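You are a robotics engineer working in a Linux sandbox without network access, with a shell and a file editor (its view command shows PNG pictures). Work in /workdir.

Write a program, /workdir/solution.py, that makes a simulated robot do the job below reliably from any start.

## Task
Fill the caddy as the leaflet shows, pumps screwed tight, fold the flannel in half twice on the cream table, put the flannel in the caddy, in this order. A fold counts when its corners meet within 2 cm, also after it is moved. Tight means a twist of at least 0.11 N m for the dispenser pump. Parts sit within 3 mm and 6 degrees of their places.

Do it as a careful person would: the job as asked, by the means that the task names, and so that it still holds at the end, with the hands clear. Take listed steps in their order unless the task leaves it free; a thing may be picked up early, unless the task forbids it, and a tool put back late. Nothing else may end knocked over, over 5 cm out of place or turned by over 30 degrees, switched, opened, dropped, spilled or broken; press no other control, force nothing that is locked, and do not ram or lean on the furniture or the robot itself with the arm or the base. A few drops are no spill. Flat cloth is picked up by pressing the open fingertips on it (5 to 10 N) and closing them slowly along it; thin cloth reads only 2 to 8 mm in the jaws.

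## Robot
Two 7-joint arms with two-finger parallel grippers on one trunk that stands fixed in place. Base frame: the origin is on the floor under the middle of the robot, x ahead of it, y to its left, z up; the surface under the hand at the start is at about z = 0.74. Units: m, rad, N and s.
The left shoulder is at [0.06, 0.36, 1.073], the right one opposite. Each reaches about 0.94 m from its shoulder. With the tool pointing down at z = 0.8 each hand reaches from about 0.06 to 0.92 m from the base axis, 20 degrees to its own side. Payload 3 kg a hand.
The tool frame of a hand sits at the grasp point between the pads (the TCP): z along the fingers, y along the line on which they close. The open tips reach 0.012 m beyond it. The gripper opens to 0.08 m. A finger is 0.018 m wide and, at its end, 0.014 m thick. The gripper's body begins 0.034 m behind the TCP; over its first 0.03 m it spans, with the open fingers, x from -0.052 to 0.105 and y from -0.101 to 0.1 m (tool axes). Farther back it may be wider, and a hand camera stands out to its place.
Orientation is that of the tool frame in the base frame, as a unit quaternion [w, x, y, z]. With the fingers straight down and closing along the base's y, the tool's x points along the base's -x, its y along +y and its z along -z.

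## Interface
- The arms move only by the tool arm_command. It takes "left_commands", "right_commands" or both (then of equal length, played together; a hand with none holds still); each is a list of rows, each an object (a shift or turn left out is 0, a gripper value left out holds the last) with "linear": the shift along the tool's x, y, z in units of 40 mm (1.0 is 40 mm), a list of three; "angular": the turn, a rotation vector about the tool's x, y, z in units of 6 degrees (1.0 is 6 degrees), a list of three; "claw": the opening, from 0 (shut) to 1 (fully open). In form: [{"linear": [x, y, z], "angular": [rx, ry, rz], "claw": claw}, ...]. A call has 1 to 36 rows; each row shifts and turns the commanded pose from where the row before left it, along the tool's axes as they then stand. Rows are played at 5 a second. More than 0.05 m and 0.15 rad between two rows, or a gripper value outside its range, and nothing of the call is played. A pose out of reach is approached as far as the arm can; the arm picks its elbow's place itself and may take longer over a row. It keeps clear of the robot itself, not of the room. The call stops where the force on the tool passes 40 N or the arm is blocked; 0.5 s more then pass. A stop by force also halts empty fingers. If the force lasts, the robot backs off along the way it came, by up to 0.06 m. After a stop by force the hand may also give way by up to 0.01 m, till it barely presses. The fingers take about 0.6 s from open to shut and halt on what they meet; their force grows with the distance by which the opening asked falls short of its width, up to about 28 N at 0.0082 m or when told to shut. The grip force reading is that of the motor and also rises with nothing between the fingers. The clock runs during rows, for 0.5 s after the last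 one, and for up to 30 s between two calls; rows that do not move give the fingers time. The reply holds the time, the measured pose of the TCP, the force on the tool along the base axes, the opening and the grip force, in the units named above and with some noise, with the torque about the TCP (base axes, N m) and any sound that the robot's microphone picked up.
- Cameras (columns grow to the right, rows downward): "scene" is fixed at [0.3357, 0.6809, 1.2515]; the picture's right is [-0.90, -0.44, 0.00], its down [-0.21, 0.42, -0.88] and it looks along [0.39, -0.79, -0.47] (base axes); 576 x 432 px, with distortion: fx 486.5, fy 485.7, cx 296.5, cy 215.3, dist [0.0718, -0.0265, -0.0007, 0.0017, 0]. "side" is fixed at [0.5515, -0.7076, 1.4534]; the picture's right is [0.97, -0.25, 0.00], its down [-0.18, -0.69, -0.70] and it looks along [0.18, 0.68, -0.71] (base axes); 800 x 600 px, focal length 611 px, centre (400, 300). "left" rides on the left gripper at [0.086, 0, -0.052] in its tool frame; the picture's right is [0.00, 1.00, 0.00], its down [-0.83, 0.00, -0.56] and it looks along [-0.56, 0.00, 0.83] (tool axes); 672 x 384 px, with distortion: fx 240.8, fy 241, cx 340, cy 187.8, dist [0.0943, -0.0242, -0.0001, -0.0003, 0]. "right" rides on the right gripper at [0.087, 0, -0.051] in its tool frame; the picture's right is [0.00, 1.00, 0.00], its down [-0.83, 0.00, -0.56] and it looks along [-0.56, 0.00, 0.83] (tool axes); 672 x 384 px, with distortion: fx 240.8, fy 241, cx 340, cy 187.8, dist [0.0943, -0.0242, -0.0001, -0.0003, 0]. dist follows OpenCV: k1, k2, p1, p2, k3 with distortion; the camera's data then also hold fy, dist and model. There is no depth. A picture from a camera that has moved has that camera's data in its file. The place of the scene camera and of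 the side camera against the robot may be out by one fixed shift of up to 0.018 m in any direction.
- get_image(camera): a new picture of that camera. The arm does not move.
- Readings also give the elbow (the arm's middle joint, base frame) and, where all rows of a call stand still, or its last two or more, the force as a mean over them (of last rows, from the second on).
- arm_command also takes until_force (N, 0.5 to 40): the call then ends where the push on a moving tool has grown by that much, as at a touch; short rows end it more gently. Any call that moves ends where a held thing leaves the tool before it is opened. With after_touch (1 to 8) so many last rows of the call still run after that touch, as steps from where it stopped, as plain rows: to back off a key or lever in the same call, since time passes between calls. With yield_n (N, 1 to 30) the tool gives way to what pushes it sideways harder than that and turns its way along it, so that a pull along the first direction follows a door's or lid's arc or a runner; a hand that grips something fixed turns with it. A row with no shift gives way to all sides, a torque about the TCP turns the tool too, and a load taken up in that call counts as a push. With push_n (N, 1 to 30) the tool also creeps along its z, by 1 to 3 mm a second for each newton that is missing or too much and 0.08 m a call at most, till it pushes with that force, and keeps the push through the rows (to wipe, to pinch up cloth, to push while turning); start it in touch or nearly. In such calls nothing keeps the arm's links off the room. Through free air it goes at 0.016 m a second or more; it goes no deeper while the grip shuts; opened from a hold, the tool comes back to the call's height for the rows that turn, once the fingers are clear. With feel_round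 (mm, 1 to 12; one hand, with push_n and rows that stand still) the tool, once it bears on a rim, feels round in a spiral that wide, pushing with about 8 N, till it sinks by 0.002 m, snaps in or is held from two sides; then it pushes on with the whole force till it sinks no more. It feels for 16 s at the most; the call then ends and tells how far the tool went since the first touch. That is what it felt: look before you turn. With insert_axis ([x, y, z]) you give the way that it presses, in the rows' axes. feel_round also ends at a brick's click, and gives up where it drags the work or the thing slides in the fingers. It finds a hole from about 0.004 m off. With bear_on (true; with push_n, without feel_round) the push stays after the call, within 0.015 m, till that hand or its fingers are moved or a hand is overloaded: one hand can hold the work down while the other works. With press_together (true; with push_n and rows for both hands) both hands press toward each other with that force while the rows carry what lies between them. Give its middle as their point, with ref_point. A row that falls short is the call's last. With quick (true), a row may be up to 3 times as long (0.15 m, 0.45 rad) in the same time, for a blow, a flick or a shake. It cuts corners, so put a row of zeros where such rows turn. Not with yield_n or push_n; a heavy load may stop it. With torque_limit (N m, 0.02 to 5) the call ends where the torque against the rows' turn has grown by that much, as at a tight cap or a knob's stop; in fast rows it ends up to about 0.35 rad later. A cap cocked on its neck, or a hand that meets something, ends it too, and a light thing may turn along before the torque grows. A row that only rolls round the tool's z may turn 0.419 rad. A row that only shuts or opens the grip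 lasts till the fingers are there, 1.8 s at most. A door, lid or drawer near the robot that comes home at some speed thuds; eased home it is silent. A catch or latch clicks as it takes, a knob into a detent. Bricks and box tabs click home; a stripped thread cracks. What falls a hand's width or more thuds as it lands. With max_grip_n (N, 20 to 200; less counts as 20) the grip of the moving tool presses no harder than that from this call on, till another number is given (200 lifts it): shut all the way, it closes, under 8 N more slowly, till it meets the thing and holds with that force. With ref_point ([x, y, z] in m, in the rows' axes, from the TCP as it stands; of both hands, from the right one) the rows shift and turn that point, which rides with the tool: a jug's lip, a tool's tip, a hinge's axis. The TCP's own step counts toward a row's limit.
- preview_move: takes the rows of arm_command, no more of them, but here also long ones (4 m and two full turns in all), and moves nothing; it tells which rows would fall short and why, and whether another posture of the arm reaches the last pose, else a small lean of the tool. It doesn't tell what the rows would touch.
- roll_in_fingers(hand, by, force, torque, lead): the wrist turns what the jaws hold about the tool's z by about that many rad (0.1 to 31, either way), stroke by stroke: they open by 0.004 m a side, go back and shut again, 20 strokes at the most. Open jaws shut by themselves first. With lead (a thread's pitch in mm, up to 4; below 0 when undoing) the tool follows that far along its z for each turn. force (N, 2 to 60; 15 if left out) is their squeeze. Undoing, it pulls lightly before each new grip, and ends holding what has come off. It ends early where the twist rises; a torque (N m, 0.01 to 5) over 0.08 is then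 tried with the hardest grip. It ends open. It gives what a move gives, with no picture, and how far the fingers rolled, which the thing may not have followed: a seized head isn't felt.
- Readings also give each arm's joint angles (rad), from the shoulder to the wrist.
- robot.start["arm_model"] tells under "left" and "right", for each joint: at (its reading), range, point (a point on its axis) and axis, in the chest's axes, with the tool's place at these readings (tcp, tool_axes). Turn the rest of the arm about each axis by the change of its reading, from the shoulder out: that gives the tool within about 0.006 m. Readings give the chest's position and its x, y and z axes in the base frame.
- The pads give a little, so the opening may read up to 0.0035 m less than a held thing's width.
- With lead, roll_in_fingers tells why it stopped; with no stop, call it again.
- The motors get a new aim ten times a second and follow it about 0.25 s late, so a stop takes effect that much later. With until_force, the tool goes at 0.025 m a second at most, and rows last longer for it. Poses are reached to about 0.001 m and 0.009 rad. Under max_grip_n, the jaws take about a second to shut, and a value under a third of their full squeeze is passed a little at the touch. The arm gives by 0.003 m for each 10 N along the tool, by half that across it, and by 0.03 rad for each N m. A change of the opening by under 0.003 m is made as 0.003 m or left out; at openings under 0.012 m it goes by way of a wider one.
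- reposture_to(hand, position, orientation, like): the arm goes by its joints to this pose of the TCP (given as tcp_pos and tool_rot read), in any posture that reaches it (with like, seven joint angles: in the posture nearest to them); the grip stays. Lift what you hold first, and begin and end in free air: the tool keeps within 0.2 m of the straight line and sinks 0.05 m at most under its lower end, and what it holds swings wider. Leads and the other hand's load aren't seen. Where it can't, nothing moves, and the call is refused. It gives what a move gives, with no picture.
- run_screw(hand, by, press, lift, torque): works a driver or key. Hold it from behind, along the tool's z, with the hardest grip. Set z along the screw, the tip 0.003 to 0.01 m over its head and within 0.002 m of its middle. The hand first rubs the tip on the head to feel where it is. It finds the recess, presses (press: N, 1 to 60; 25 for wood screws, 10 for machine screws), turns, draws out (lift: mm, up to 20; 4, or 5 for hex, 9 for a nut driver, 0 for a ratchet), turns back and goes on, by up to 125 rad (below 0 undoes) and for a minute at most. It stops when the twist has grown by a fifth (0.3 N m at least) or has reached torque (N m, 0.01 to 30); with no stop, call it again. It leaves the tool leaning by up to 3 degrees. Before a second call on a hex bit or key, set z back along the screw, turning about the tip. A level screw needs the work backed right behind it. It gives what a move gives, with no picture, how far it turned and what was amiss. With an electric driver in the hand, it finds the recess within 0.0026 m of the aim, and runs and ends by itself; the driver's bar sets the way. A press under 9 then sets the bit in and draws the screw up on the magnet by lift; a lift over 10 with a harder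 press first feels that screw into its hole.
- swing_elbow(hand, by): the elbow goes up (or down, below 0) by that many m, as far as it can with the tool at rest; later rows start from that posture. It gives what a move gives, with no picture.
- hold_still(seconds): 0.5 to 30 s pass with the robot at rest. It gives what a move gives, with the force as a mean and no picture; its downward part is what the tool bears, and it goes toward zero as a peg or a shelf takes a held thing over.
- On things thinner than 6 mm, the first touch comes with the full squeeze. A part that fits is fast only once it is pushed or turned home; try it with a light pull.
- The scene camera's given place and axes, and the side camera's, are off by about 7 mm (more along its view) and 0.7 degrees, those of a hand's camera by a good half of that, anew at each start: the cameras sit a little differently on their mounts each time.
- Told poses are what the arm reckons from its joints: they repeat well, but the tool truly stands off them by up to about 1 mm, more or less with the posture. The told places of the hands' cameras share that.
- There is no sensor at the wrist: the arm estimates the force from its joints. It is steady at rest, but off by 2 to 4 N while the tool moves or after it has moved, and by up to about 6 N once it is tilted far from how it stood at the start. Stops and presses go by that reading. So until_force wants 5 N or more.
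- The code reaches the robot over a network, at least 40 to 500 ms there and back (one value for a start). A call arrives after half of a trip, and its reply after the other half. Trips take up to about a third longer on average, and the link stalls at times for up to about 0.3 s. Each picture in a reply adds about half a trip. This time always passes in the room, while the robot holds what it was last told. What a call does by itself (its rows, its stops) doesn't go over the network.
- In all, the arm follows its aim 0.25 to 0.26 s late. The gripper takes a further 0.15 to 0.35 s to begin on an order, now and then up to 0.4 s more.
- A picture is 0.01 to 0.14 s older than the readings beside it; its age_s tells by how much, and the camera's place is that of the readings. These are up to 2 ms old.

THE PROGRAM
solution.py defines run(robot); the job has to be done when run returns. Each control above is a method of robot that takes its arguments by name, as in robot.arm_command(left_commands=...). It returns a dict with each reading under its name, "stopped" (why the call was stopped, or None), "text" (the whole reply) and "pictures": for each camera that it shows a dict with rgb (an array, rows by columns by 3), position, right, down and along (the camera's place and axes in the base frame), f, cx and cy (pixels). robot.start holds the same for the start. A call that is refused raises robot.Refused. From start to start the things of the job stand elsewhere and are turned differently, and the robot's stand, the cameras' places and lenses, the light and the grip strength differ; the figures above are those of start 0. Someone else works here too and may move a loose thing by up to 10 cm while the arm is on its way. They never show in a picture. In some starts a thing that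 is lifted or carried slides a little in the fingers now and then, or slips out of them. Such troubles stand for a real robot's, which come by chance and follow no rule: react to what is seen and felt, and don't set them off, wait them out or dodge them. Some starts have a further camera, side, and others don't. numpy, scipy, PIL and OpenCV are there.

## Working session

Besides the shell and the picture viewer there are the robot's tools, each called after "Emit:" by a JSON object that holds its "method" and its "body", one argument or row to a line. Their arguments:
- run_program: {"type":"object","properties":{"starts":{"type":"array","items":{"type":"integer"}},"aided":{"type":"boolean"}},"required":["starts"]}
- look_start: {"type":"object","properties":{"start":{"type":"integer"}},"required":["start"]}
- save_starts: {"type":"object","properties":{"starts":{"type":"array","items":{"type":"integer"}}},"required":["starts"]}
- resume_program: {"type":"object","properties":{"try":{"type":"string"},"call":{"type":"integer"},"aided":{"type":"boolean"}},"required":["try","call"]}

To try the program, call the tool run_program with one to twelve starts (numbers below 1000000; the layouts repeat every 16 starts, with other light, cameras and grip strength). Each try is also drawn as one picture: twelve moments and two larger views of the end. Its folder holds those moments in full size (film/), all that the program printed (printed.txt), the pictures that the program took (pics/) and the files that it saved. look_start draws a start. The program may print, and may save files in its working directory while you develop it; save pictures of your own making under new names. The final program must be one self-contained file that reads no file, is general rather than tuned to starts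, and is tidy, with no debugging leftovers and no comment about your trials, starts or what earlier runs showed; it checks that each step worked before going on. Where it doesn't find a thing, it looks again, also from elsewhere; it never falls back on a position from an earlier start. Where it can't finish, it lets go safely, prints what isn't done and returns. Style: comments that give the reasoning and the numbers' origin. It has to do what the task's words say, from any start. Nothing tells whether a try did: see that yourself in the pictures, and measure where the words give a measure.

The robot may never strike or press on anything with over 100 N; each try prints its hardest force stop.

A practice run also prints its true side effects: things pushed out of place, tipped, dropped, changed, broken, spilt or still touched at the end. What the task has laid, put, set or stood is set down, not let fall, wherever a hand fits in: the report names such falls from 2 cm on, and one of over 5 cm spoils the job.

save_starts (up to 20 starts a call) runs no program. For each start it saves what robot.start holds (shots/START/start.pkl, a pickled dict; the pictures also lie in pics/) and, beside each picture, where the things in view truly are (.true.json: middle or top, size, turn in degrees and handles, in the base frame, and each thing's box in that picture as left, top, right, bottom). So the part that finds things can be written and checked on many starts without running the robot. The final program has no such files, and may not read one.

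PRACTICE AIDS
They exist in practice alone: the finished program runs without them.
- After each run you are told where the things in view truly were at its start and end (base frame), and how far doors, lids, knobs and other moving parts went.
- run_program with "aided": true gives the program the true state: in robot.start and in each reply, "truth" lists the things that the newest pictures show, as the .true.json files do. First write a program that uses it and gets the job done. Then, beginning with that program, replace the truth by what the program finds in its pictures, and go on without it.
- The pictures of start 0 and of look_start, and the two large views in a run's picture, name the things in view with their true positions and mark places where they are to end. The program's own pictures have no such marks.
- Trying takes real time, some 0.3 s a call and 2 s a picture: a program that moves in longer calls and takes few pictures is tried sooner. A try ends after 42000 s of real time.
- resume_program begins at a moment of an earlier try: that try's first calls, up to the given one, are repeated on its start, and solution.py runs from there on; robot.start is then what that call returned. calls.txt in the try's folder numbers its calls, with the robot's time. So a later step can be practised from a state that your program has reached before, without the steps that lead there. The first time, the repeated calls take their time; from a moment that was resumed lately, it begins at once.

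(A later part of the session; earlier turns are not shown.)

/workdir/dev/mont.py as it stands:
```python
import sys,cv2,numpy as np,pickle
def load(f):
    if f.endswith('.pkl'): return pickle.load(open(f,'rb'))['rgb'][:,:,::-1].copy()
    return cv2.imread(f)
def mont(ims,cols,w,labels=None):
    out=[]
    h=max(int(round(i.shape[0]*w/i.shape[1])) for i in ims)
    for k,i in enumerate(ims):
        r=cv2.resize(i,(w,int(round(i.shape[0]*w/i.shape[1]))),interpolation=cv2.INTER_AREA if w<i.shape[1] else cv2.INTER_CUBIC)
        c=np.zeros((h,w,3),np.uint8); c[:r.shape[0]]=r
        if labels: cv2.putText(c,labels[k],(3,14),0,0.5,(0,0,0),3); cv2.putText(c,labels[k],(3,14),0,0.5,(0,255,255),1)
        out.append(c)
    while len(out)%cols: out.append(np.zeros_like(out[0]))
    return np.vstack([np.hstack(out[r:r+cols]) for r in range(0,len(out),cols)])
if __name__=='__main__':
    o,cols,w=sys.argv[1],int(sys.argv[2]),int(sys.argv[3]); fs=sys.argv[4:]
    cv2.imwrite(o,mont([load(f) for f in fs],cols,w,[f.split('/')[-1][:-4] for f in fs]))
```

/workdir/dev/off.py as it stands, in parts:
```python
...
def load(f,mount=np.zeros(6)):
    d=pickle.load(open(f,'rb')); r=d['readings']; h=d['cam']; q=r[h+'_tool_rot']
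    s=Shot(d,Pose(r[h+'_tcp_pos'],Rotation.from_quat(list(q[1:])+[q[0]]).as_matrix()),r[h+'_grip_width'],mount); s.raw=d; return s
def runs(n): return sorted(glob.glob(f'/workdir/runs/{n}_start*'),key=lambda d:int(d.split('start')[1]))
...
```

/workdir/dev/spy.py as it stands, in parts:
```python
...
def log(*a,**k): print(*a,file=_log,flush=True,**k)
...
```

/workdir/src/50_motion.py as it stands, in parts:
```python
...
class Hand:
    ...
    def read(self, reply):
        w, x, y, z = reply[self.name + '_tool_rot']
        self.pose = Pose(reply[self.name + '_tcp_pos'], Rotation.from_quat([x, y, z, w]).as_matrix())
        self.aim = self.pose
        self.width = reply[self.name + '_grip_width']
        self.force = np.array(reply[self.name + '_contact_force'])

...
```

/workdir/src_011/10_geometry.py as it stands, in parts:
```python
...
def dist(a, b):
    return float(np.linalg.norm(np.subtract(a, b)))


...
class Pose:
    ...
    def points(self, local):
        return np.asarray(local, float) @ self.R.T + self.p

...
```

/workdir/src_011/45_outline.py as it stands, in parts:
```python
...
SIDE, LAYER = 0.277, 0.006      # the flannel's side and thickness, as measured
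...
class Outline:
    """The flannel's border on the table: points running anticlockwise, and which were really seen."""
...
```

```bash
cd /workdir && cat dev/e10.py && cat dev/spy.py dev/r1.py dev/r2.py
```

```text
BATCH=10
STARTS=[0,4,5,16,20,21,32,36,37,48,52,53]
YC=0.135
def look(h,tag): S.tag=tag; return h.look()
def park(h): return Pose([0.5,-0.3,1.03],tool(30)) if h.name=='right' else Pose([0.5,0.36,1.03],tool(0))
def overview(A,tag,y=YC,height=LAYER):
    L,R=A.hands
    A.move({L:[L.pose.raised_to(max(L.pose.p[2],0.87)),Pose([0.66,y,1.02],tool(0))],R:[R.pose.raised_to(max(R.pose.p[2],0.9)),park(R)]},opening=WIDE,settle=1)
    o=Outline(look(L,tag),height); S.cloth(tag); return o
def calibrate(A):
    L,R=A.hands
    A.move({L:[park(L)],R:[viewpoint(np.array([0.75,-0.28,0.74]),0,15,0.38)]},settle=1); shots=[look(R,'s0')]
    c,q=spot_caddy(shots[0],np.zeros(shots[0].size,bool))
    for y in (70,0,-70): R.move(viewpoint(at(c.xy,0.755),y,30,0.28),settle=1); shots.append(R.look())
    c,q=align(CADDY,c,shots,mount=R.mount,reaches=(12,8,5,3,2.5,2.5)); log('cal',c.p,c.yaw,q,R.mount)
    R.move(Pose([0.45,-0.5,1.05],tool(0))); shots=[]
    for r in (45,0,-45): L.move(viewpoint(at(c.xy,0.755),-50,50,0.44,r),settle=1); shots.append(L.look())
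    _,q=align(CADDY,c,shots,ways=(),mount=L.mount,reaches=(9,6,4,2.5,2.5)); log('cal',q,L.mount)
    pickle.dump({'left':L.mount,'right':R.mount},open('mounts.pkl','wb')); return c
def jaw(xy,z,inward,side,lean=0): return Pose(at(xy,z),tool(inward-90*side,lean,inward))
def edge_pinch(A,spots,op,anchor,layers,delta,gap=0.009,tag=None,cap=20):
    sink=0.002+0.001*layers; end=0.0045*layers; n=math.ceil((op-end)/0.006)
    def stance(p,a,side,w):
        lean=min(math.asin(delta/(w+0.014)),math.radians(cap)); s,c=math.sin(lean),math.cos(lean)
        along=op-gap-(1-anchor)*(op-w)/2-c*w/2-TIP*s
        return jaw(p+towards(a)*along,TABLE+s*(w/2+0.014)+TIP*c-sink,a,side,math.degrees(lean))
    ws=np.linspace(op,end,n+1); paths={h:[stance(*spot,w) for w in ws] for h,spot in spots.items()}
    A.move({h:[p[0].shifted([0,0,0.05]),p[0].shifted([0,0,0.012])] for h,p in paths.items()},opening=op,settle=1)
    A.move({h:[p[0]] for h,p in paths.items()},speed=0.04,settle=1,pressing=True); f=[(float(h.force[2]),round(1000*float(h.pose.p[2]-paths[h][0].p[2]-sink),1)) for h in spots]
    if tag:
        for h in spots: look(h,tag+'d'+h.name[0])
    paths={h:[p[0].shifted([0,0,0.0002])]+p[1:] for h,p in paths.items()}
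    ok=A.play(paths,list(ws[1:])+[0.0],pressing=True)
    if not ok: A.grip(list(spots),0)
    else: A.play({h:[h.aim]*2 for h in spots},[None]*2,pressing=True)
    f2=[float(h.force[2]) for h in spots]; w=[h.width for h in spots]
    if tag:
        for h in spots: look(h,tag+'s'+h.name[0])
    A.move({h:[h.aim.shifted([0,0,0.025])] for h in spots},speed=0.08)
    log('pinch',layers,op,anchor,delta,'F',f,f2,'w',w,[h.width for h in spots])
    return all(h.width>0.0015*layers for h in spots)
def release(A,inward,op,anchor=1,n=4):
    A.play({h:[h.aim.shifted(at(-towards(a)*anchor*op/2*k/n,0.0003*k)) for k in list(range(1,n+1))+[n,n]] for h,a in inward.items()},[0.006+op*k/n for k in range(1,n+1)]+[None]*2)
def bring(A,o):
    L=A.left; k,ang,inw=min(o.tips(),key=lambda t:t[1]+400*o.points[t[0]][0]); tip=o.points[k]; g=tip+towards(inw)*0.023; yaw=heading(o.middle-tip)+T['byaw']; log('tip',tip,ang,inw,yaw)
    d=Pose(at(g,0.7535),tool(yaw))
    L.move(d.raised_to(0.83),d.raised_to(0.768),opening=0.04,settle=1)
    L.move(d,speed=0.04,settle=1,pressing=True)
    if not A.play({L:[d.shifted([0,0,0.0003*(i%2)]) for i in range(8)]},[0.04*(1-i/6) for i in range(1,7)]+[None]*2,pressing=True): L.grip(0)
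    log('bring w',L.width)
    L.move(*[Pose([x,y,0.765],tool(a)) for x,y,a in((tip[0]-0.022,tip[1]-0.005,-30),(0.645,0.33,30),(0.645,YC+0.09,80),(0.66,YC-0.11,100))],speed=0.15)
    L.grip(0.06)
def hem(o):
    best=None
    for (i,ai,_),(j,aj,_) in itertools.permutations(o.tips(),2):
        l,r=o.points[i],o.points[j]; a=wrap(heading(l-r)-90)
        if 0.225<dist(l,r)<0.295 and abs(a)<40 and (o.middle-l)@towards(a)>0:
            s=o.bow(i,j)+abs(dist(l,r)-SIDE)*0.3
            if best is None or s<best[0]: best=(s,l,r)
    log('hem',best); return best
def take(A,l,r,tag,clean):
    L,R=A.hands
    for attempt in range(3):
        a=heading(l-r)-90; v=unit(l-r); ins=0.022
        A.move({L:[jaw(l-v*ins+towards(a)*0.02,0.84,a,1)],R:[jaw(r+v*ins+towards(a)*0.02,0.84,a,-1)]},opening=0.05,settle=1)
        (l,fl),(r,fr)=[Outline(look(h,tag+'h'+h.name[0])).corner(a+s*135) for h,s in((L,1),(R,-1))]; c=S.cloth(tag); log('corners',l,r,fl,fr)
        a=heading(l-r)-90; v=unit(l-r); ins=float(np.clip((dist(l,r)-0.222)/2,0.008,T['inset']))
        if edge_pinch(A,{L:(l-v*ins,a,1),R:(r+v*ins,a,-1)},T['op'],T['anchor'],1,T['delta'],tag=tag+str(attempt) if clean else None):
            look(L,tag+'pl'); look(R,tag+'pr'); return dist(l,r)/2-ins,ins
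        A.move({h:[h.pose.raised_to(0.772)] for h in A.hands},speed=0.1); release(A,{h:a for h in A.hands},0.04); A.move({h:[h.pose.raised_to(0.84)] for h in A.hands})
    raise Trouble('no pinch')
def pair(A,x,z,half,lean=0,y=YC,a=0):
    out={}
    for h,s in((A.left,1),(A.right,-1)):
        p=at(np.array([x,y])+towards(a+90)*s*half,z); q=Pose(p,tool(a-90*s,lean,a))
        out[h]=q if h.stretch(q)<0.695 else h.leaning(p,a-90*s,least=lean)
    return out
def go2(A,*stages,**kw): return A.move({h:[s[h] for s in stages] for h in A.hands},**kw)
def spread(A,l,r,tag):
    half,ins=take(A,l,r,tag,False); half=max(half+0.003,0.111)
    go2(A,{h:h.pose.raised_to(0.88) for h in A.hands},pair(A,0.62,1.04,half),speed=0.15)
    if True: go2(A,pair(A,0.52,1.04,half),pair(A,0.52,0.97,half),speed=0.15,settle=2); S.cloth('hang'); go2(A,pair(A,0.62,0.93,half),pair(A,0.80,0.80,half,25),pair(A,0.84,0.785,half,30),speed=0.13)
    else: go2(A,pair(A,0.57,1.035,half),speed=0.1,settle=3); S.cloth('hang'); go2(A,pair(A,0.60,0.99,half),pair(A,0.80,0.80,half,25),pair(A,0.84,0.785,half,30),speed=0.13)
    S.cloth('laid'); A.grip(A.hands,0.05)
def fl_(shot,a,b,default):
    try: return folded_length(shot,a,b)
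    except Exception as e: log('folded_length failed',e); return default
def fold1(A,l,r):
    L,R=A.hands; half,ins=take(A,l,r,'b',True); half+=T['taut']; x0=0.615
    go2(A,{h:h.pose.raised_to(0.86) for h in A.hands},pair(A,0.64,1.04,half),pair(A,0.52,1.04,half),pair(A,0.52,0.97,half),speed=0.15,settle=2); S.cloth('hang2')
    go2(A,pair(A,0.62,0.93,half),pair(A,T['xl'],0.84,half,20),pair(A,x0+0.10,0.80,half),speed=0.12,settle=1)
    z=T['z1']; off=0.0405; m=[(np.array([x0,YC+0.138]),0),(np.array([x0,YC-0.138]),0)]
    for tag,zz,more in(('half',z+0.003,0.018),('near',z,0.0),('placed',None,None)):
        m=[fl_(look(h,tag+h.name[0]),0,-90*s,m0) for h,s,m0 in((L,1,m[0]),(R,-1,m[1]))]; S.cloth(tag); log('meas',m,'tcp',L.pose.p,R.pose.p)
        if zz is None: break
        (l,_),(r,_)=m; a=heading(l-r)-90; c=(l+r)/2+towards(a)*(off+more)-towards(a+90)*T['shift']
        go2(A,pair(A,c[0],zz,half,0,c[1],a),speed=0.07,settle=1)
    release(A,{h:a for h in A.hands},0.045); S.cloth('opened')
def fold2(A,o):
    L=A.left; d=T['d2']; l,r=o.points[o.farthest(135)],o.points[o.farthest(-135)]; a=heading(r-l); u=towards(a+90); v=-towards(a)
    for attempt in range(3):
        L.move(jaw(l+u*d-v*0.02,0.85,a,-1),opening=0.05,settle=1); o=Outline(look(L,'chl'),0.012); l=o.points[o.farthest(a+180+45)]
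        near=o.points[np.abs((o.points-l)@u-d)<0.012]; p=l+u*d+v*((near-l)@v).max(); log('end',l,p)
        ok=edge_pinch(A,{L:(p,a,-1)},T['op2'],T['anchor2'],2,T['delta2'],tag='c%d'%attempt); look(L,'cpl'); S.cloth('lift2')
        if ok: break
        L.grip(0.05)
    else: raise Trouble('no pinch 2')
    z=T['z2']; e=r+u*d+v*T['off2']; mid=(l+r)/2+u*d
    L.move(jaw(mid+v*0.045,0.835,a,-1),jaw(mid-v*0.005,0.84,a,-1),jaw(e+v*0.022,z+0.012,a,-1),speed=0.1,settle=1)
    c,n=fl_(look(L,'arc2'),a+180,a+90,(r,0)); S.cloth('arc2'); log('meas',c,n,L.pose.p)
    L.move(jaw(c+u*d+v*T['off2'],z,a,-1),speed=0.06,settle=1)
    c,n=fl_(look(L,'placed2'),a+180,a+90,(c,0)); S.cloth('placed2'); log('meas',c,n,L.pose.p)
    release(A,{L:a+180},0.055,0.7); S.cloth('opened2'); look(L,'opened2')
    L.move(L.pose.shifted(at(-v*0.02,0.05)),speed=0.08)
def carry(A,o,cad):
    L,R=A.hands; (c,_,yaw)=cv2.minAreaRect(o.points.astype(np.float32)*1000); c=np.array(c)/1000; yaw=wrap(yaw,90); mode=T['mode']; op=T['op3']; gap=0.011
    a={'right':yaw+90,'near':yaw}[mode]; side={'right':1,'near':-1}[mode]; y0=a-90*side
    u=towards(a); w=towards(y0); corner=o.points[o.farthest(yaw-135)]
    A.move({L:[park(L)],R:[jaw(corner+w*T['d3']+u*0.03,0.85,a,side)]},opening=WIDE,settle=1); o2=Outline(look(R,'dhr'),0.022)
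    corner=corner if T['far'] else o2.points[o2.farthest(yaw-135)]
    near=o2.points[o2.seen&(np.abs((o2.points-corner)@w-T['d3'])<0.02)]; p=corner+w*T['d3']+u*((near-corner)@u).min(); log('edge',corner,p)
    edge_pinch(A,{R:(p,a,side)},op,1,4,T['delta3'],gap=gap,tag='d',cap=T['cap']); 
    look(R,'dpr'); S.cloth('lift3'); y1=cad.yaw+180; aim=y1+90*side; e=towards(aim); turn=y1-y0
    g=p+u*(op-gap-0.007); rel=yawed(turn)[:2,:2]@(g-c)
    tray=cad.points([TRAY_X,0,0])[:2]+e*0.004; end=tray+rel; far=end+e*T['reach']; log('lay',turn,end)
    R.move(R.leaning(at(g+u*0.03,0.83),y0),R.leaning(at(g+u*0.05,0.95),y0),speed=0.1); S.cloth('hang3'); look(R,'hang3'); log('w',R.width)
    R.move(R.leaning(at(far,0.95),y1),R.leaning(at(far,0.90),y1),speed=0.15,settle=3); S.cloth('carried'); log('w',R.width)
    z=T['z3']; fin=R.leaning(at(end,z),y1)
    R.move(R.leaning(at(far-e*0.005,0.862),y1),R.leaning(at(end+e*0.012,0.805),y1),fin.raised_to(0.795),fin,speed=0.07,settle=1,pressing=True); S.cloth('laid3'); look(R,'laid3'); log('w',R.width,R.force,R.pose.p)
    w0=R.width; n=8; W=T['open3']; c0=R.aim.R[:,1]*np.sign(R.aim.R[:2,1]@e); inner=R.aim.p+c0*w0/2+R.aim.R[:,2]*TIP; path=[]
    for tilt in range(T['tilt3'],-1,-2):
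        path=[]
        for k in list(range(0,n+1))+[n]:
            wk=w0+(W-w0)*k/n; Rk=tipped(tilt*k/n,aim+180)@R.aim.R; ck=Rk[:,1]*np.sign(Rk[:2,1]@e); path.append(Pose(inner-ck*wk/2-Rk[:,2]*TIP+[0,0,0.0002*(k==0)],Rk))
        if R.stretch(path[-1])<0.697: break
    log('tilt',tilt)
    A.play({R:path},[w0+(W-w0)*k/n for k in range(1,n+1)]+[None]*2,pressing=True); S.cloth('opened3'); look(R,'opened3'); log('F',R.force)
    R.move(R.aim.shifted([0,0,0.06]),speed=0.08); R.move(Pose(at(tray-[0.04,0],0.95),tool(0)),opening=WIDE,settle=1); look(R,'end'); return S.cloth('end')
def gaps(c): return np.round(sorted(np.linalg.norm((c[i]-c[j])[:2])*1000 for i in range(4) for j in range(i))).astype(int).tolist()
def run(robot):
    global S,T
    S=Spy(robot); A=Arms(S); t0=time.time(); k=STARTS.index(start_number())
    T=dict(byaw=6,op=0.05,anchor=[0.5,1][k%2],delta=0.0035,inset=0.025,taut=[0.003,0.0015][k//6],z1=0.775,shift=0.010,xl=0.812,
           d2=[0.045,0.06][(k//2)%2],op2=0.058,anchor2=1,delta2=0.0065,z2=0.785,off2=0.044,
           mode='near' if k%3 else 'right',op3=[0.078,0.07][k//6],d3=[0.05,0.03,0.05][k%3],delta3=0.012,cap=[9,13][(k//3)%2],z3=[0.774,0.79][k%2],tilt3=[14,0][k%2],open3=0.07,reach=0.09,far=0)
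    log(k,T)
    try:
        cad=calibrate(A)
        bring(A,overview(A,'heap',0.27,0.015)); o=overview(A,'brought')
        for n in range(3):
            _,l,r=hem(o); spread(A,l,r,f'a{n}'); o=overview(A,f'spread{n}')
            (l,fl),(r,fr)=o.corner(135),o.corner(-135); log('near',l,r,fl,fr,dist(l,r),o.area)
            if max(fl,fr)<0.005 and dist(l,r)>0.265: break
        print(n,end=' ')
        fold1(A,l,r); o=overview(A,'fold1',YC,0.012); print(gaps(S.cloth())[:2],end=' ')
        fold2(A,o); o=overview(A,'fold2',0.07,0.026); print(gaps(S.cloth())[-1],end=' ')
        if gaps(S.cloth())[-1]>60: raise Trouble('bad fold')
        c=carry(A,o,cad); print(gaps(c)[-1],end=' ')
    except Exception as e:
        log(traceback.format_exc()); print('EXC',str(e)[:80])
    print(round(time.time()-t0),S.last['time'])
# ---- dev harness: logs calls, saves pictures, keeps truth
import pickle, time, traceback
_log=open('log.txt','w')
np.set_printoptions(precision=4,suppress=True,linewidth=200)
def log(*a,**k): print(*a,file=_log,flush=True,**k)
class Spy:
    def __init__(s,robot):
        s.r=robot; s.start=robot.start; s.Refused=robot.Refused; s.last=dict(robot.start); s.truth=robot.start.get('truth'); s.n=0; s.tag=None; s.k=0; s.calls=open('rows.txt','w')
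    def __getattr__(s,name):
        f=getattr(s.r,name)
        def g(**kw):
            s.k+=1
            try: rep=f(**kw)
            except s.Refused as e: log('REFUSED',name,str(e)[:200]); raise
            s.last.update({k:v for k,v in rep.items() if k!='pictures'})
            if rep.get('truth'): s.truth=rep['truth']
            if name=='get_image':
                cam=kw['camera']; d=dict(rep['pictures'][cam]); d['readings']={k:v for k,v in s.last.items() if k not in('text','arm_model')}; d['cam']=cam
                d['rgb']=np.asarray(d['rgb']).astype(np.uint8); s.n+=1
                tag=s.tag or '%03d'%s.n; s.tag=None
                pickle.dump(d,open(f'shot_{tag}.pkl','wb')); log(f'#{s.k} shot',tag,cam)
            elif name!='preview_move':
                l=s.last; ex=[x for x in rep['text'].split('\n') if x and not x.startswith(('left_','right_','chest','time','truth','stops so far')) and 'joints allow' not in x]
                hs=[h for h in('left','right') if h+'_commands' in kw or kw.get('hand')==h]
                print(f"#{s.k} t={l['time']:.1f} {name[:4]}",*[f"{h[0]}{len(kw.get(h+'_commands',[]))} p={l[h+'_tcp_pos']} F={l[h+'_contact_force']} w={l[h+'_grip_width']} g={l[h+'_gripper_force']} j={l[h+'_joint angles']}" for h in hs],' '.join(ex)[:300],file=s.calls,flush=True)
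                if ex: log(f"#{s.k} t={l['time']:.1f}",' '.join(ex)[:170])
            return rep
        return g
    def things(s):
        t=s.truth or []
        return t['things'] if isinstance(t,dict) and 'things' in t else t
    def thing(s,name): return [t for t in s.things() if t['name']==name and 'centre' in t]
    def cloth(s,tag=''):
        t=s.thing('flannel')
        if t:
            if tag: log(tag,'cloth',t[0]['own_corners'],'open',t[0]['lies_open'],'top',t[0]['top_z'],f"#{s.k} t={s.last['time']}")
            return np.array(t[0]['own_corners'])
def start_number():
    import os
    try: return int(os.getcwd().split('start')[-1].split('_')[0])
    except ValueError: return 0
ROLL=3.0
def truth_pose(name,near=None):
    ts=S.thing(name)
    if not ts: return None
    t=min(ts,key=lambda t:dist(t['centre'],near)) if near is not None else ts[0]
    return t
NAMES={'caddy':'caddy','soap':'soap bar','hand wash':'hand wash bottle','hand lotion':'hand lotion bottle','pump holder':'pump holder','pump':'dispenser pump'}
def err(thing,pose=None):
    pose=pose or thing.pose; b=thing.body
    c=pose.points([0,-0.007,-0.0095] if b is PUMP else [0,0,b.corners[:,2].max()/2]); t=truth_pose(NAMES[b.name],c)
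    if t is None: return b.name+' ?'
    e=(c-np.array(t['centre']))*1000
    return '%s e=%.1f,%.1f,%.1f y%.1f tilt %s/%.1f'%(b.name,*e,wrap(pose.yaw-t['yaw'],b.symmetry),t.get('tilt'),math.degrees(math.acos(min(1,pose.R[2,2]))))
def spy_on(cls,name,after):
    f=getattr(cls,name)
    def g(self,*a,**k):
        try: r=f(self,*a,**k)
        except Trouble as e: log('  !',name,e); raise
        after(self,r,*a,**k); return r
    setattr(cls,name,g)
def instrument():
    f0=align
    def al(body,pose,shots,others=(),frame=None,ways=ON_TABLE,**k):
        p,q=f0(body,pose,shots,others,frame,ways,**k); al.last=q; al.all.append(round(q,2))
        if ways==IN_JAWS: log('  jaws q%.2f'%q,err(Thing(body,p)),'| was',err(Thing(body,pose)))
        return p,q
    al.all=[]; globals()['align']=al
    spy_on(Scene,'best_fit',lambda s,r,t,st,sh,**k: log('  fit',r,[al.all.pop() for _ in st],t.pose is not None and ('a%.2f '%agreement(t.body,t.pose,sh,s.known(t))+err(t))))
    spy_on(Planner,'transfer',lambda s,r,t,g,l: log('plan',t.body.name,l,r and ('cost %.0f w %.3f op %.3f pick'%(r.cost,r.width,r.opening),(t.pose@r.held.inverse()).p,round(s.hand.twist(t.pose@r.held.inverse())),round(tilt_of(t.pose@r.held.inverse())),'put',round(s.hand.twist(r.goal@r.held.inverse())))))
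    spy_on(Filling,'slide',lambda s,_,*r: log('slid grip',r[0].p,round(r[0].yaw),round(tilt_of(r[0])),'now',s.scene.caddy.pose.xy,round(s.scene.caddy.pose.yaw),'route',[(p.xy,round(p.yaw)) for p in r[1]]))
    spy_on(Filling,'descend',lambda s,r,p,f: log('descend',r,'dz %.1f'%(1000*(s.hand.pose.p[2]-p.p[2])),'w',s.hand.width,s.hand.force,'#%d t=%.0f'%(S.k,S.last['time'])))
    spy_on(Filling,'screw',lambda s,r,*a,**k: log('screw',r,s.arms.stopped,s.hand.pose.p))
    spy_on(Filling,'fit_pump',lambda s,r,b: (s.hand.travel(s.hand.overhead(s.hand.pose)),s.hand.look(),log('pump end',err(s.scene.load[-1]),err(b))))
_neck=Filling.neck
Filling.neck=lambda s,b,h:_neck(s,b,h)@Pose.standing(0,0,40*(b is s.scene.wash and start_number()%2),0)
def run(robot):
    global S
    S=Spy(robot); A=Arms(S); t0=time.time(); instrument()
    try:
        L,R=A.hands
        L.travel(Pose([0.5,0.36,1.03],tool(0)))
        sc=Scene(R); sc.calibrate(); sc.survey(); log('survey',*[err(t) for t in sc.things],R.mount,S.last['time'],sep='\n  ')
        pickle.dump({'right':R.mount},open('mounts.pkl','wb'))
        F=Filling(A,sc)
        for part in (sc.soap,sc.wash,sc.lotion): retried(lambda:F.put_in(part),F.recover,4); log('DONE',part.body.name,S.last['time'])
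        for b in (sc.lotion,sc.wash): globals()['ROLL']=3.0 if b is sc.lotion else 24.0; retried(lambda:F.fit_pump(b),F.recover,3); log('DONE pump',S.last['time'])
        retried(F.put_back,F.recover,3); print('all',end=' ')
    except Exception as e:
        log(traceback.format_exc()); print('EXC',str(e)[:80])
    print(round(time.time()-t0),S.last['time'])
def show(tag,r):
    S.get_image(camera='right'); p=min(S.thing('dispenser pump'),key=lambda t:dist(t['centre'][:2],r['right_tcp_pos'][:2]))
    log(tag,r['time'],r['right_tcp_pos'],r['right_contact_force'],r['right_moment'],r['right_grip_width'],r['right_joint angles'],p['centre'],p['yaw'],p['tilt'],r.get('fingers rolled'),r.get('strokes'),r.get('stopped'))
def run(robot):
    global S
    S=Spy(robot); show('start',robot.start)
    for k in range(9):
        r=S.roll_in_fingers(hand='right',by=2.6 if k<8 else 12,force=15,torque=0.2,lead=3); show(k,r)
        if r.get('stopped'): log(r['text']); break
```

```bash
cd /workdir && cat dev/sim.py dev/off.py dev/tab.py dev/fake.py; cat py; ls runs | tr '\n' ' '
```

```text
# kinematic stub with perfect perception, for the rigid steps: tests planning, reach and collisions
import sys,pickle,json,glob,time,os,io,contextlib
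from off import *
import off; off.ROLL=19
def layout(k):
    if k<16:
        T={}
        for f in glob.glob(f'/workdir/shots/{k}/pics/*.true.json'):
            d=json.load(open(f)); d=d['things'] if isinstance(d,dict) else d
            T.update({t['name']:t for t in d if 'centre' in t})
        T.setdefault('pump holder',dict(centre=[0.65,-0.45],yaw=-100))
        return [Pose.standing(*T[n]['centre'][:2],T[n]['yaw']) for n in('caddy','soap bar','hand wash bottle','hand lotion bottle','pump holder')]
    r=np.random.RandomState(k); U=r.uniform
    while True:
        P=[Pose.standing(U(.79,.855),U(-.35,-.17),U(-120,-60)),Pose.standing(U(.595,.73),U(-.23,0),U(-33,33)),Pose.standing(U(.595,.73),U(-.225,-.1),U(-122,-58)),Pose.standing(U(.6,.68),U(-.33,-.275),U(-122,-53)),Pose.standing(U(.6,.725),U(-.505,-.39),U(-122,-60))]
        W=[Thing(b,p) for b,p in zip((CADDY,SOAP,WASH,LOTION,HOLDER),P)]
        if all(max(a.gap(b.pose.points(b.body.skin)),b.gap(a.pose.points(a.body.skin)))>0.012 for a,b in itertools.combinations(W,2)): return P
class Stub:
    class Refused(Exception): pass
    def __init__(s,k):
        s.start=pickle.load(open(f'/workdir/shots/{k%16}/start.pkl','rb')); s.s={a:b for a,b in s.start.items() if a!='pictures'}; s.notes=[]; s.low=(1,None)
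    def arm_command(s,**kw):
        for h in('left','right'):
            rows=kw.get(h+'_commands')
            if not rows: continue
            q=s.s[h+'_tool_rot']; R=Rotation.from_quat(list(q[1:])+[q[0]]).as_matrix(); p=np.array(s.s[h+'_tcp_pos']); hand=getattr(s.A,h)
            for r in rows:
                l=np.array(r['linear'])*.04; a=np.radians(np.array(r['angular'])*6); assert np.linalg.norm(l)<=.05 and np.linalg.norm(a)<=.15
                p=p+R@l; R=R@rotation(a); P=Pose(p,R)
                if 'claw' in r: s.s[h+'_grip_width']=r['claw']*.08 if r['claw']>0 else s.w
                if hand.stretch(P)>0.70 or not -116<hand.twist(P)*(1 if h=='right' else -1)<175: s.notes.append(('FAR',p.round(3),round(hand.stretch(P),3),round(hand.twist(P))))
                if h=='right' and s.sc.caddy.pose is not None and not s.sliding:
                    ro=s.sc.room(P.points(gripper(round(s.s[h+'_grip_width'],3))),*([s.F.carried[0]] if s.F.carried else s.skip))
                    if ro<s.low[0]: s.low=(ro,p.round(3))
            q=Rotation.from_matrix(R).as_quat(); s.s[h+'_tool_rot']=[q[3],*q[:3]]; s.s[h+'_tcp_pos']=p; n=len(rows)
        s.s['time']+=n*.2+.8
        return dict(s.s)
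    def roll_in_fingers(s,**k): s.s['right_grip_width']=0.048; return {**s.s,'fingers rolled':18.8,'stopped':'the twist at the wrist rose'}
Hand.look=lambda s:None
Scene.confirm=lambda s,t,sh:True
Scene.missing=lambda s,sh:[]
Scene.locate=lambda s,t:None
Filling.refit_in_hand=lambda s,sh:None
def one(k,prep=None):
    st=Stub(k); A=st.A=Arms(st); sc=st.sc=Scene(A.right); F=st.F=Filling(A,sc); st.skip=[]; st.sliding=False; out=[]
    for t,p in zip(sc.things,layout(k)): t.pose=p
    for t,x in zip(sc.pumps,HOLDER_HOLES): t.pose=sc.holder.pose@Pose.standing(x,0,0,0.075)
    sc.home=sc.caddy.pose; sc.heaps=[Thing(Body('f','pink',[Prism(rectangle(0.2,0.22),0,0.04)]),Pose.standing(0.77,0.28,0))]
    g=F.grasp
    def grasp(t,held,op,w):
        st.w=w; st.skip=[t]; r=g(t,held,op,w); st.sliding=t is sc.caddy; P=A.right.pose
        if not st.sliding: out.append('%s %d/%d'%(t.body.name[-4:],tilt_of(P),A.right.twist(P)))
        return r
    F.grasp=grasp; sl=F.slide
    sa=F.set_aside
    def aside(t):
        r=sa(t); out.append('ASIDE' if r else 'noaside'); return r
    F.set_aside=aside
    def slide(*goals):
        a=sc.caddy.pose; sl(*goals); st.sliding=False; st.skip=[]; b=sc.caddy.pose; out.append('SLIDE(%d,%d,%d)'%(*((b.xy-a.xy)*1000),b.yaw-a.yaw))
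    F.slide=slide; t0=time.time()
    if prep: prep(sc)
    try:
        for part in (sc.soap,sc.wash,sc.lotion): F.put_in(part)
        for b in (sc.lotion,sc.wash): F.fit_pump(b)
        F.put_back(); out.append('off %d,%d,%d'%(*((sc.caddy.pose.xy-sc.home.xy)*1000),sc.caddy.pose.yaw-sc.home.yaw))
    except Trouble as e: out.append('FAIL '+str(e))
    print(k,*out,'low %.1f'%(st.low[0]*1000),st.notes[:1],'t%d cpu%d'%(st.s['time'],time.time()-t0),flush=True)
if __name__=='__main__':
    for k in eval(sys.argv[1]): one(k)
import sys,glob,pickle,os,time; sys.path.insert(0,'/workdir/dev')
for f in sorted(glob.glob('/workdir/src/[0-9]*.py')): exec(compile(open(f).read(),f,'exec'))
from mont import mont
np.set_printoptions(precision=2,suppress=True,linewidth=200)
def load(f,mount=np.zeros(6)):
    d=pickle.load(open(f,'rb')); r=d['readings']; h=d['cam']; q=r[h+'_tool_rot']
    s=Shot(d,Pose(r[h+'_tcp_pos'],Rotation.from_quat(list(q[1:])+[q[0]]).as_matrix()),r[h+'_grip_width'],mount); s.raw=d; return s
def runs(n): return sorted(glob.glob(f'/workdir/runs/{n}_start*'),key=lambda d:int(d.split('start')[1]))
def bgr(s): return s.rgb[:,:,::-1].astype(np.uint8).copy()
COL={'wood':(0,128,255),'pink':(180,105,255),'purple':(160,0,128),'blue':(255,0,0),'green':(0,200,0),'black':(0,0,0),'cream':(255,255,255)}
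def seg(s):
    im=np.full(s.size+(3,),128,np.uint8)
    for k,c in COL.items(): im[s.mask(k)]=c
    im[s.fingers]=bgr(s)[s.fingers]; return im
def save(ims,cols,w,labels=None): cv2.imwrite('/workdir/v/a.png',mont(ims,cols,w,labels))
MOUNTS=pickle.load(open('/workdir/dev/mounts.pkl','rb')) if os.path.exists('/workdir/dev/mounts.pkl') else {}
def cload(f):
    k=int(f.split('_start')[1].split('/')[0]); s=load(f)
    if k in MOUNTS: s.remount(MOUNTS[k][s.raw['cam']])
    return s
def draw(s,fits,scale=3,crop=None,pad=25,others=()):
    im=cv2.resize(bgr(s),None,fx=scale,fy=scale,interpolation=cv2.INTER_CUBIC); U=[]
    for body,pose in fits:
        loc,n,ch=edge_points(s,body,pose,others); uv=s.project(pose.points(loc)); U.append(s.project(pose.points(body.corners)))
        for u in uv: cv2.circle(im,tuple(np.round(((u+0.5)*scale-0.5)*4).astype(int)),4,(0,0,255),-1,cv2.LINE_AA,2)
    if crop:
        U=np.vstack(U); c=(U.min(0)+U.max(0))/2; r=np.ptp(U,axis=0).max()/2+pad; r=min(r,190); c=np.clip(c,r,np.array(s.size[::-1])-r)
        im=im[int((c[1]-r)*scale):int((c[1]+r)*scale),int((c[0]-r)*scale):int((c[0]+r)*scale)]
    return im
import sys,glob,re,numpy as np
run,keys,tags=sys.argv[1],sys.argv[2].split(','),sys.argv[3].split(',')
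for d in sorted(glob.glob(f'runs/{run}_start*'),key=lambda d:int(d.split('start')[1])):
    L=open(d+'/log.txt').read(); T=eval(L.split('\n')[0].split(' ',1)[1]); out=[d.split('start')[1].rjust(3),' '.join(str(round(T[k],4) if isinstance(T[k],float) else T[k]) for k in keys if k in T).ljust(8)]
    for t in tags:
        m=re.findall(r'^'+t+r' cloth (\[\[.*\]\])',L,re.M)
        if not m: out.append('-'); continue
        c=np.array(eval(m[-1]))*1000; f=lambda v:'%3d,%3d'%(v[0],v[1])
        if t in('fold1','opened','placed','near'): out.append(f'{t}: B-A {f(c[1]-c[0])} C-D {f(c[2]-c[3])} A {f(c[0])} D {f(c[3])}')
        else: out.append(f'{t}: '+'|'.join(f(c[i]-c[3]) for i in (0,1,2))+' z%d'%(c[0][2]-740))
    print(*out)
# dry run of solution.py against a kinematic stub; pictures are replayed by tag from earlier runs
import sys,pickle,json,os,numpy as np
from scipy.spatial.transform import Rotation as Ro
k=int(sys.argv[1]) if len(sys.argv)>1 else 0
os.makedirs(f'/tmp/fake_start{k}',exist_ok=True); os.chdir(f'/tmp/fake_start{k}')
MAP={}
class F:
    class Refused(Exception): pass
    def __init__(s):
        s.start=pickle.load(open(f'/workdir/shots/{k%16}/start.pkl','rb')); t=json.load(open(f'/workdir/shots/{k%16}/pics/000_scene.true.json')); s.start['truth']=t
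        s.s={a:b for a,b in s.start.items() if a!='pictures'}; s.s['text']=''
    def arm_command(s,**kw):
        for h in('left','right'):
            rows=kw.get(h+'_commands')
            if not rows: continue
            assert len(rows)<=36
            q=s.s[h+'_tool_rot']; R=Ro.from_quat(list(q[1:])+[q[0]]).as_matrix(); p=np.array(s.s[h+'_tcp_pos'])
            for r in rows:
                l=np.array(r.get('linear',[0,0,0]))*.04; a=np.radians(np.array(r.get('angular',[0,0,0]))*6); assert np.linalg.norm(l)<=.05 and np.linalg.norm(a)<=.15
                p=p+R@l; R=R@Ro.from_rotvec(a).as_matrix()
                if 'claw' in r: s.s[h+'_grip_width']=max(r['claw']*.08,.004)
                hand=[x for x in g['S'].A.hands if x.name==h][0] if hasattr(g['S'].__dict__.get('A'),'hands') else None
            q=Ro.from_matrix(R).as_quat(); s.s[h+'_tool_rot']=[q[3],*q[:3]]; s.s[h+'_tcp_pos']=p.round(4).tolist(); n=len(rows)
            sh=np.array([0.06,0.36 if h=='left' else -0.36,1.073]); z=R[:,2]; arm=p-0.207*z-sh; st=np.hypot(arm@z,np.linalg.norm(arm-(arm@z)*z)-0.088)
            if st>0.70: print('FAR',h,p.round(3),round(st,3))
        s.s['time']+=n*.2+.8
        return dict(s.s)
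    def get_image(s,camera):
        tag=g['S'].tag; f='/workdir/runs/'+MAP.get(tag,f'{os.environ.get("SRC","008_start8")}/shot_{tag}')+'.pkl'
        return {'pictures':{camera:pickle.load(open(f,'rb')) if os.path.exists(f) else s.start['pictures'][camera]},'text':''}
g={}; exec(compile(open('/workdir/solution.py').read(),'solution.py','exec'),g)
g['Shot'].finger_mask=lambda s:np.zeros(s.size,bool)
g['run'](F())
#!/bin/bash
cd /workdir; PYTHONPATH=$PYTHONPATH:/workdir/dev exec python3 "$@"
002_start0 003_start1 004_start0 004_start1 004_start2 004_start3 005_start0 005_start1 005_start10 005_start4 005_start5 005_start6 005_start7 005_start8 006_start0 006_start1 006_start10 006_start11 006_start13 006_start14 006_start4 006_start9 007_start0 007_start1 007_start11 007_start13 007_start14 007_start15 007_start3 007_start4 007_start5 007_start6 007_start8 007_start9 008_start0 008_start16 008_start20 008_start21 008_start24 008_start32 008_start36 008_start37 008_start4 008_start40 008_start5 008_start8 009_start0 009_start16 009_start20 009_start21 009_start32 009_start36 009_start37 009_start4 009_start48 009_start5 009_start52 009_start53 010_start0 010_start16 010_start20 010_start21 010_start32 010_start36 010_start37 010_start4 010_start48 010_start5 010_start52 010_start53 011_start0 011_start16 011_start20 011_start21 011_start32 011_start36 011_start37 011_start4 011_start48 011_start5 011_start52 011_start53 012_start12 012_start3 013_start12 013_start3 014_start12 
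```

View /workdir/start0/pics/000_side.png

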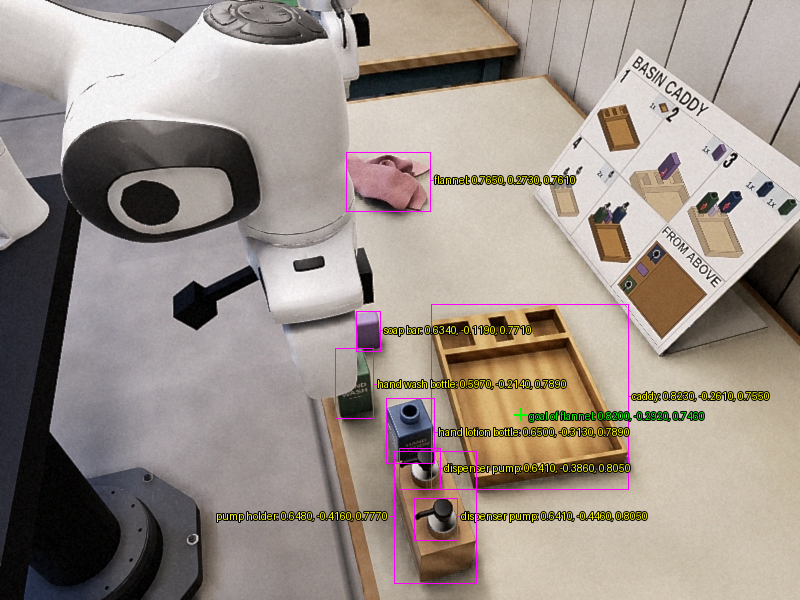

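```bash
cd /workdir && cat > /tmp/a.py <<'E'
from off import *
import re
for d in runs('011'):
    L=open(d+'/log.txt').read(); M=pickle.load(open(d+'/mounts.pkl','rb')); out=[d[-7:]]
    for tag,h in(('spread0',LAYER),('fold1',0.012),('fold2',0.026)):
        f=f'{d}/shot_{tag}.pkl'
        if not os.path.exists(f): continue
        s=load(f,M['left']); o=Outline(s,h); (c,wh,yaw)=cv2.minAreaRect(o.points.astype(np.float32)*1000)
        m=re.findall(r'^'+tag+r' cloth (\[\[.*\]\])',L,re.M); c=np.array(eval(m[-1]))[:,:2]*1000
        g=sorted(int(dist(c[i],c[j])) for i in range(4) for j in range(i))
        out.append('%s %d x %d fill %.2f seen %.2f gap %s |'%(tag,*sorted(wh),o.area*1e6/np.prod(wh),o.seen.mean(),g[1] if tag=='fold1' else g[-1]))
    print(*out)
E
./py /tmp/a.py; cat runs/013_start12/calls.txt | tail -3; ls runs/013_start12 | head -30; grep -n "pump" runs/013_start12/*.txt | grep -v "^runs/013_start12/log" | head
```

```text
_start0 spread0 279 x 284 fill 0.95 seen 1.00 gap 390 | fold1 138 x 291 fill 0.95 seen 1.00 gap 13 | fold2 134 x 150 fill 0.92 seen 1.00 gap 17 |
_start4 spread0 277 x 284 fill 0.95 seen 1.00 gap 392 | fold1 139 x 290 fill 0.94 seen 1.00 gap 14 | fold2 141 x 150 fill 0.88 seen 1.00 gap 14 |
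_start5 spread0 281 x 286 fill 0.95 seen 1.00 gap 392 | fold1 138 x 286 fill 0.96 seen 1.00 gap 8 | fold2 136 x 148 fill 0.94 seen 1.00 gap 16 |
start16 spread0 281 x 287 fill 0.96 seen 1.00 gap 390 | fold1 141 x 290 fill 0.94 seen 1.00 gap 12 | fold2 136 x 149 fill 0.93 seen 1.00 gap 15 |
start20 spread0 279 x 287 fill 0.95 seen 1.00 gap 392 | fold1 140 x 290 fill 0.94 seen 1.00 gap 14 | fold2 138 x 151 fill 0.92 seen 1.00 gap 16 |
start21 spread0 279 x 286 fill 0.96 seen 1.00 gap 391 | fold1 141 x 290 fill 0.94 seen 1.00 gap 12 | fold2 135 x 150 fill 0.92 seen 1.00 gap 16 |
start32 spread0 282 x 287 fill 0.96 seen 1.00 gap 390 | fold1 140 x 292 fill 0.95 seen 1.00 gap 14 | fold2 138 x 152 fill 0.93 seen 1.00 gap 16 |
start36 spread0 246 x 284 fill 0.89 seen 1.00 gap 341 | fold1 139 x 286 fill 0.95 seen 1.00 gap 11 | fold2 135 x 146 fill 0.93 seen 1.00 gap 15 |
start37 spread0 280 x 282 fill 0.95 seen 1.00 gap 392 | fold1 138 x 291 fill 0.95 seen 1.00 gap 13 | fold2 135 x 150 fill 0.92 seen 1.00 gap 18 |
start48 spread0 277 x 282 fill 0.95 seen 1.00 gap 391 | fold1 138 x 286 fill 0.95 seen 1.00 gap 11 | fold2 134 x 145 fill 0.92 seen 1.00 gap 13 |
start52 spread0 279 x 287 fill 0.95 seen 1.00 gap 390 | fold1 140 x 292 fill 0.95 seen 1.00 gap 14 | fold2 139 x 149 fill 0.93 seen 1.00 gap 13 |
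start53 spread0 279 x 285 fill 0.95 seen 1.00 gap 392 | fold1 140 x 289 fill 0.95 seen 1.00 gap 12 | fold2 141 x 150 fill 0.90 seen 1.00 gap 15 |
120 306.0 s get_image
121 309.0 s arm_command
122 309.2 s get_image
calls.txt
film
film.png
log.txt
mounts.pkl
pics
printed.txt
rows.txt
shot_001.pkl
shot_002.pkl
shot_003.pkl
shot_004.pkl
shot_005.pkl
shot_006.pkl
shot_007.pkl
shot_008.pkl
shot_009.pkl
shot_010.pkl
shot_011.pkl
shot_012.pkl
shot_013.pkl
shot_014.pkl
shot_015.pkl
shot_016.pkl
shot_017.pkl
shot_018.pkl
shot_019.pkl
shot_020.pkl
shot_021.pkl
shot_022.pkl
```

```bash
cd /workdir && tail -15 runs/014_start12/log.txt | cut -c1-420; grep -n "roll" runs/013_start3/rows.txt | cut -c1-500
```

```text
left_elbow: [0.0549, 0.364, 1.4]
right_tcp_pos: [0.6722, -0.2005, 0.8536]
right_tool_rot: [0.0, 0.005, 1.0, -0.005]
right_contact_force: [-0.7, -1.0, 0.6]
right_mean force: [-0.58, -0.94, 0.53]
right_moment: [-0.03, -0.07, -0.21]
right_grip_width: 0.0464
right_gripper_force: 0.0
right_joint angles: [0.274, 0.545, -0.019, 1.895, -0.002, 0.705, 0.269]
right_elbow: [0.286, -0.2979, 1.3011]
chest position: [-0.0001, 0.0001, 1.0729]
chest axes: [[1.0, 0.0, 0.0], [0.0, 1.0, 0.0], [0.0, 0.0, 1.0]]
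fingers rolled: 2.129
strokes: 3
stopped: the twist at the wrist rose to the torque asked for
59:#83 t=171.4 roll r0 p=[0.7478, -0.0516, 0.8559] F=[-1.2, 0.4, 1.0] w=0.0474 g=0.0 j=[0.534, 0.927, -0.169, 1.21, 0.161, 1.04, 0.716] fingers rolled: 3.002 strokes: 3
70:#97 t=258.5 roll r0 p=[0.6306, -0.1216, 0.848] F=[-1.6, 0.6, 0.8] w=0.0474 g=0.1 j=[0.81, 0.571, -0.433, 1.944, 0.367, 0.703, 2.07] fingers rolled: 18.85 strokes: 7
```

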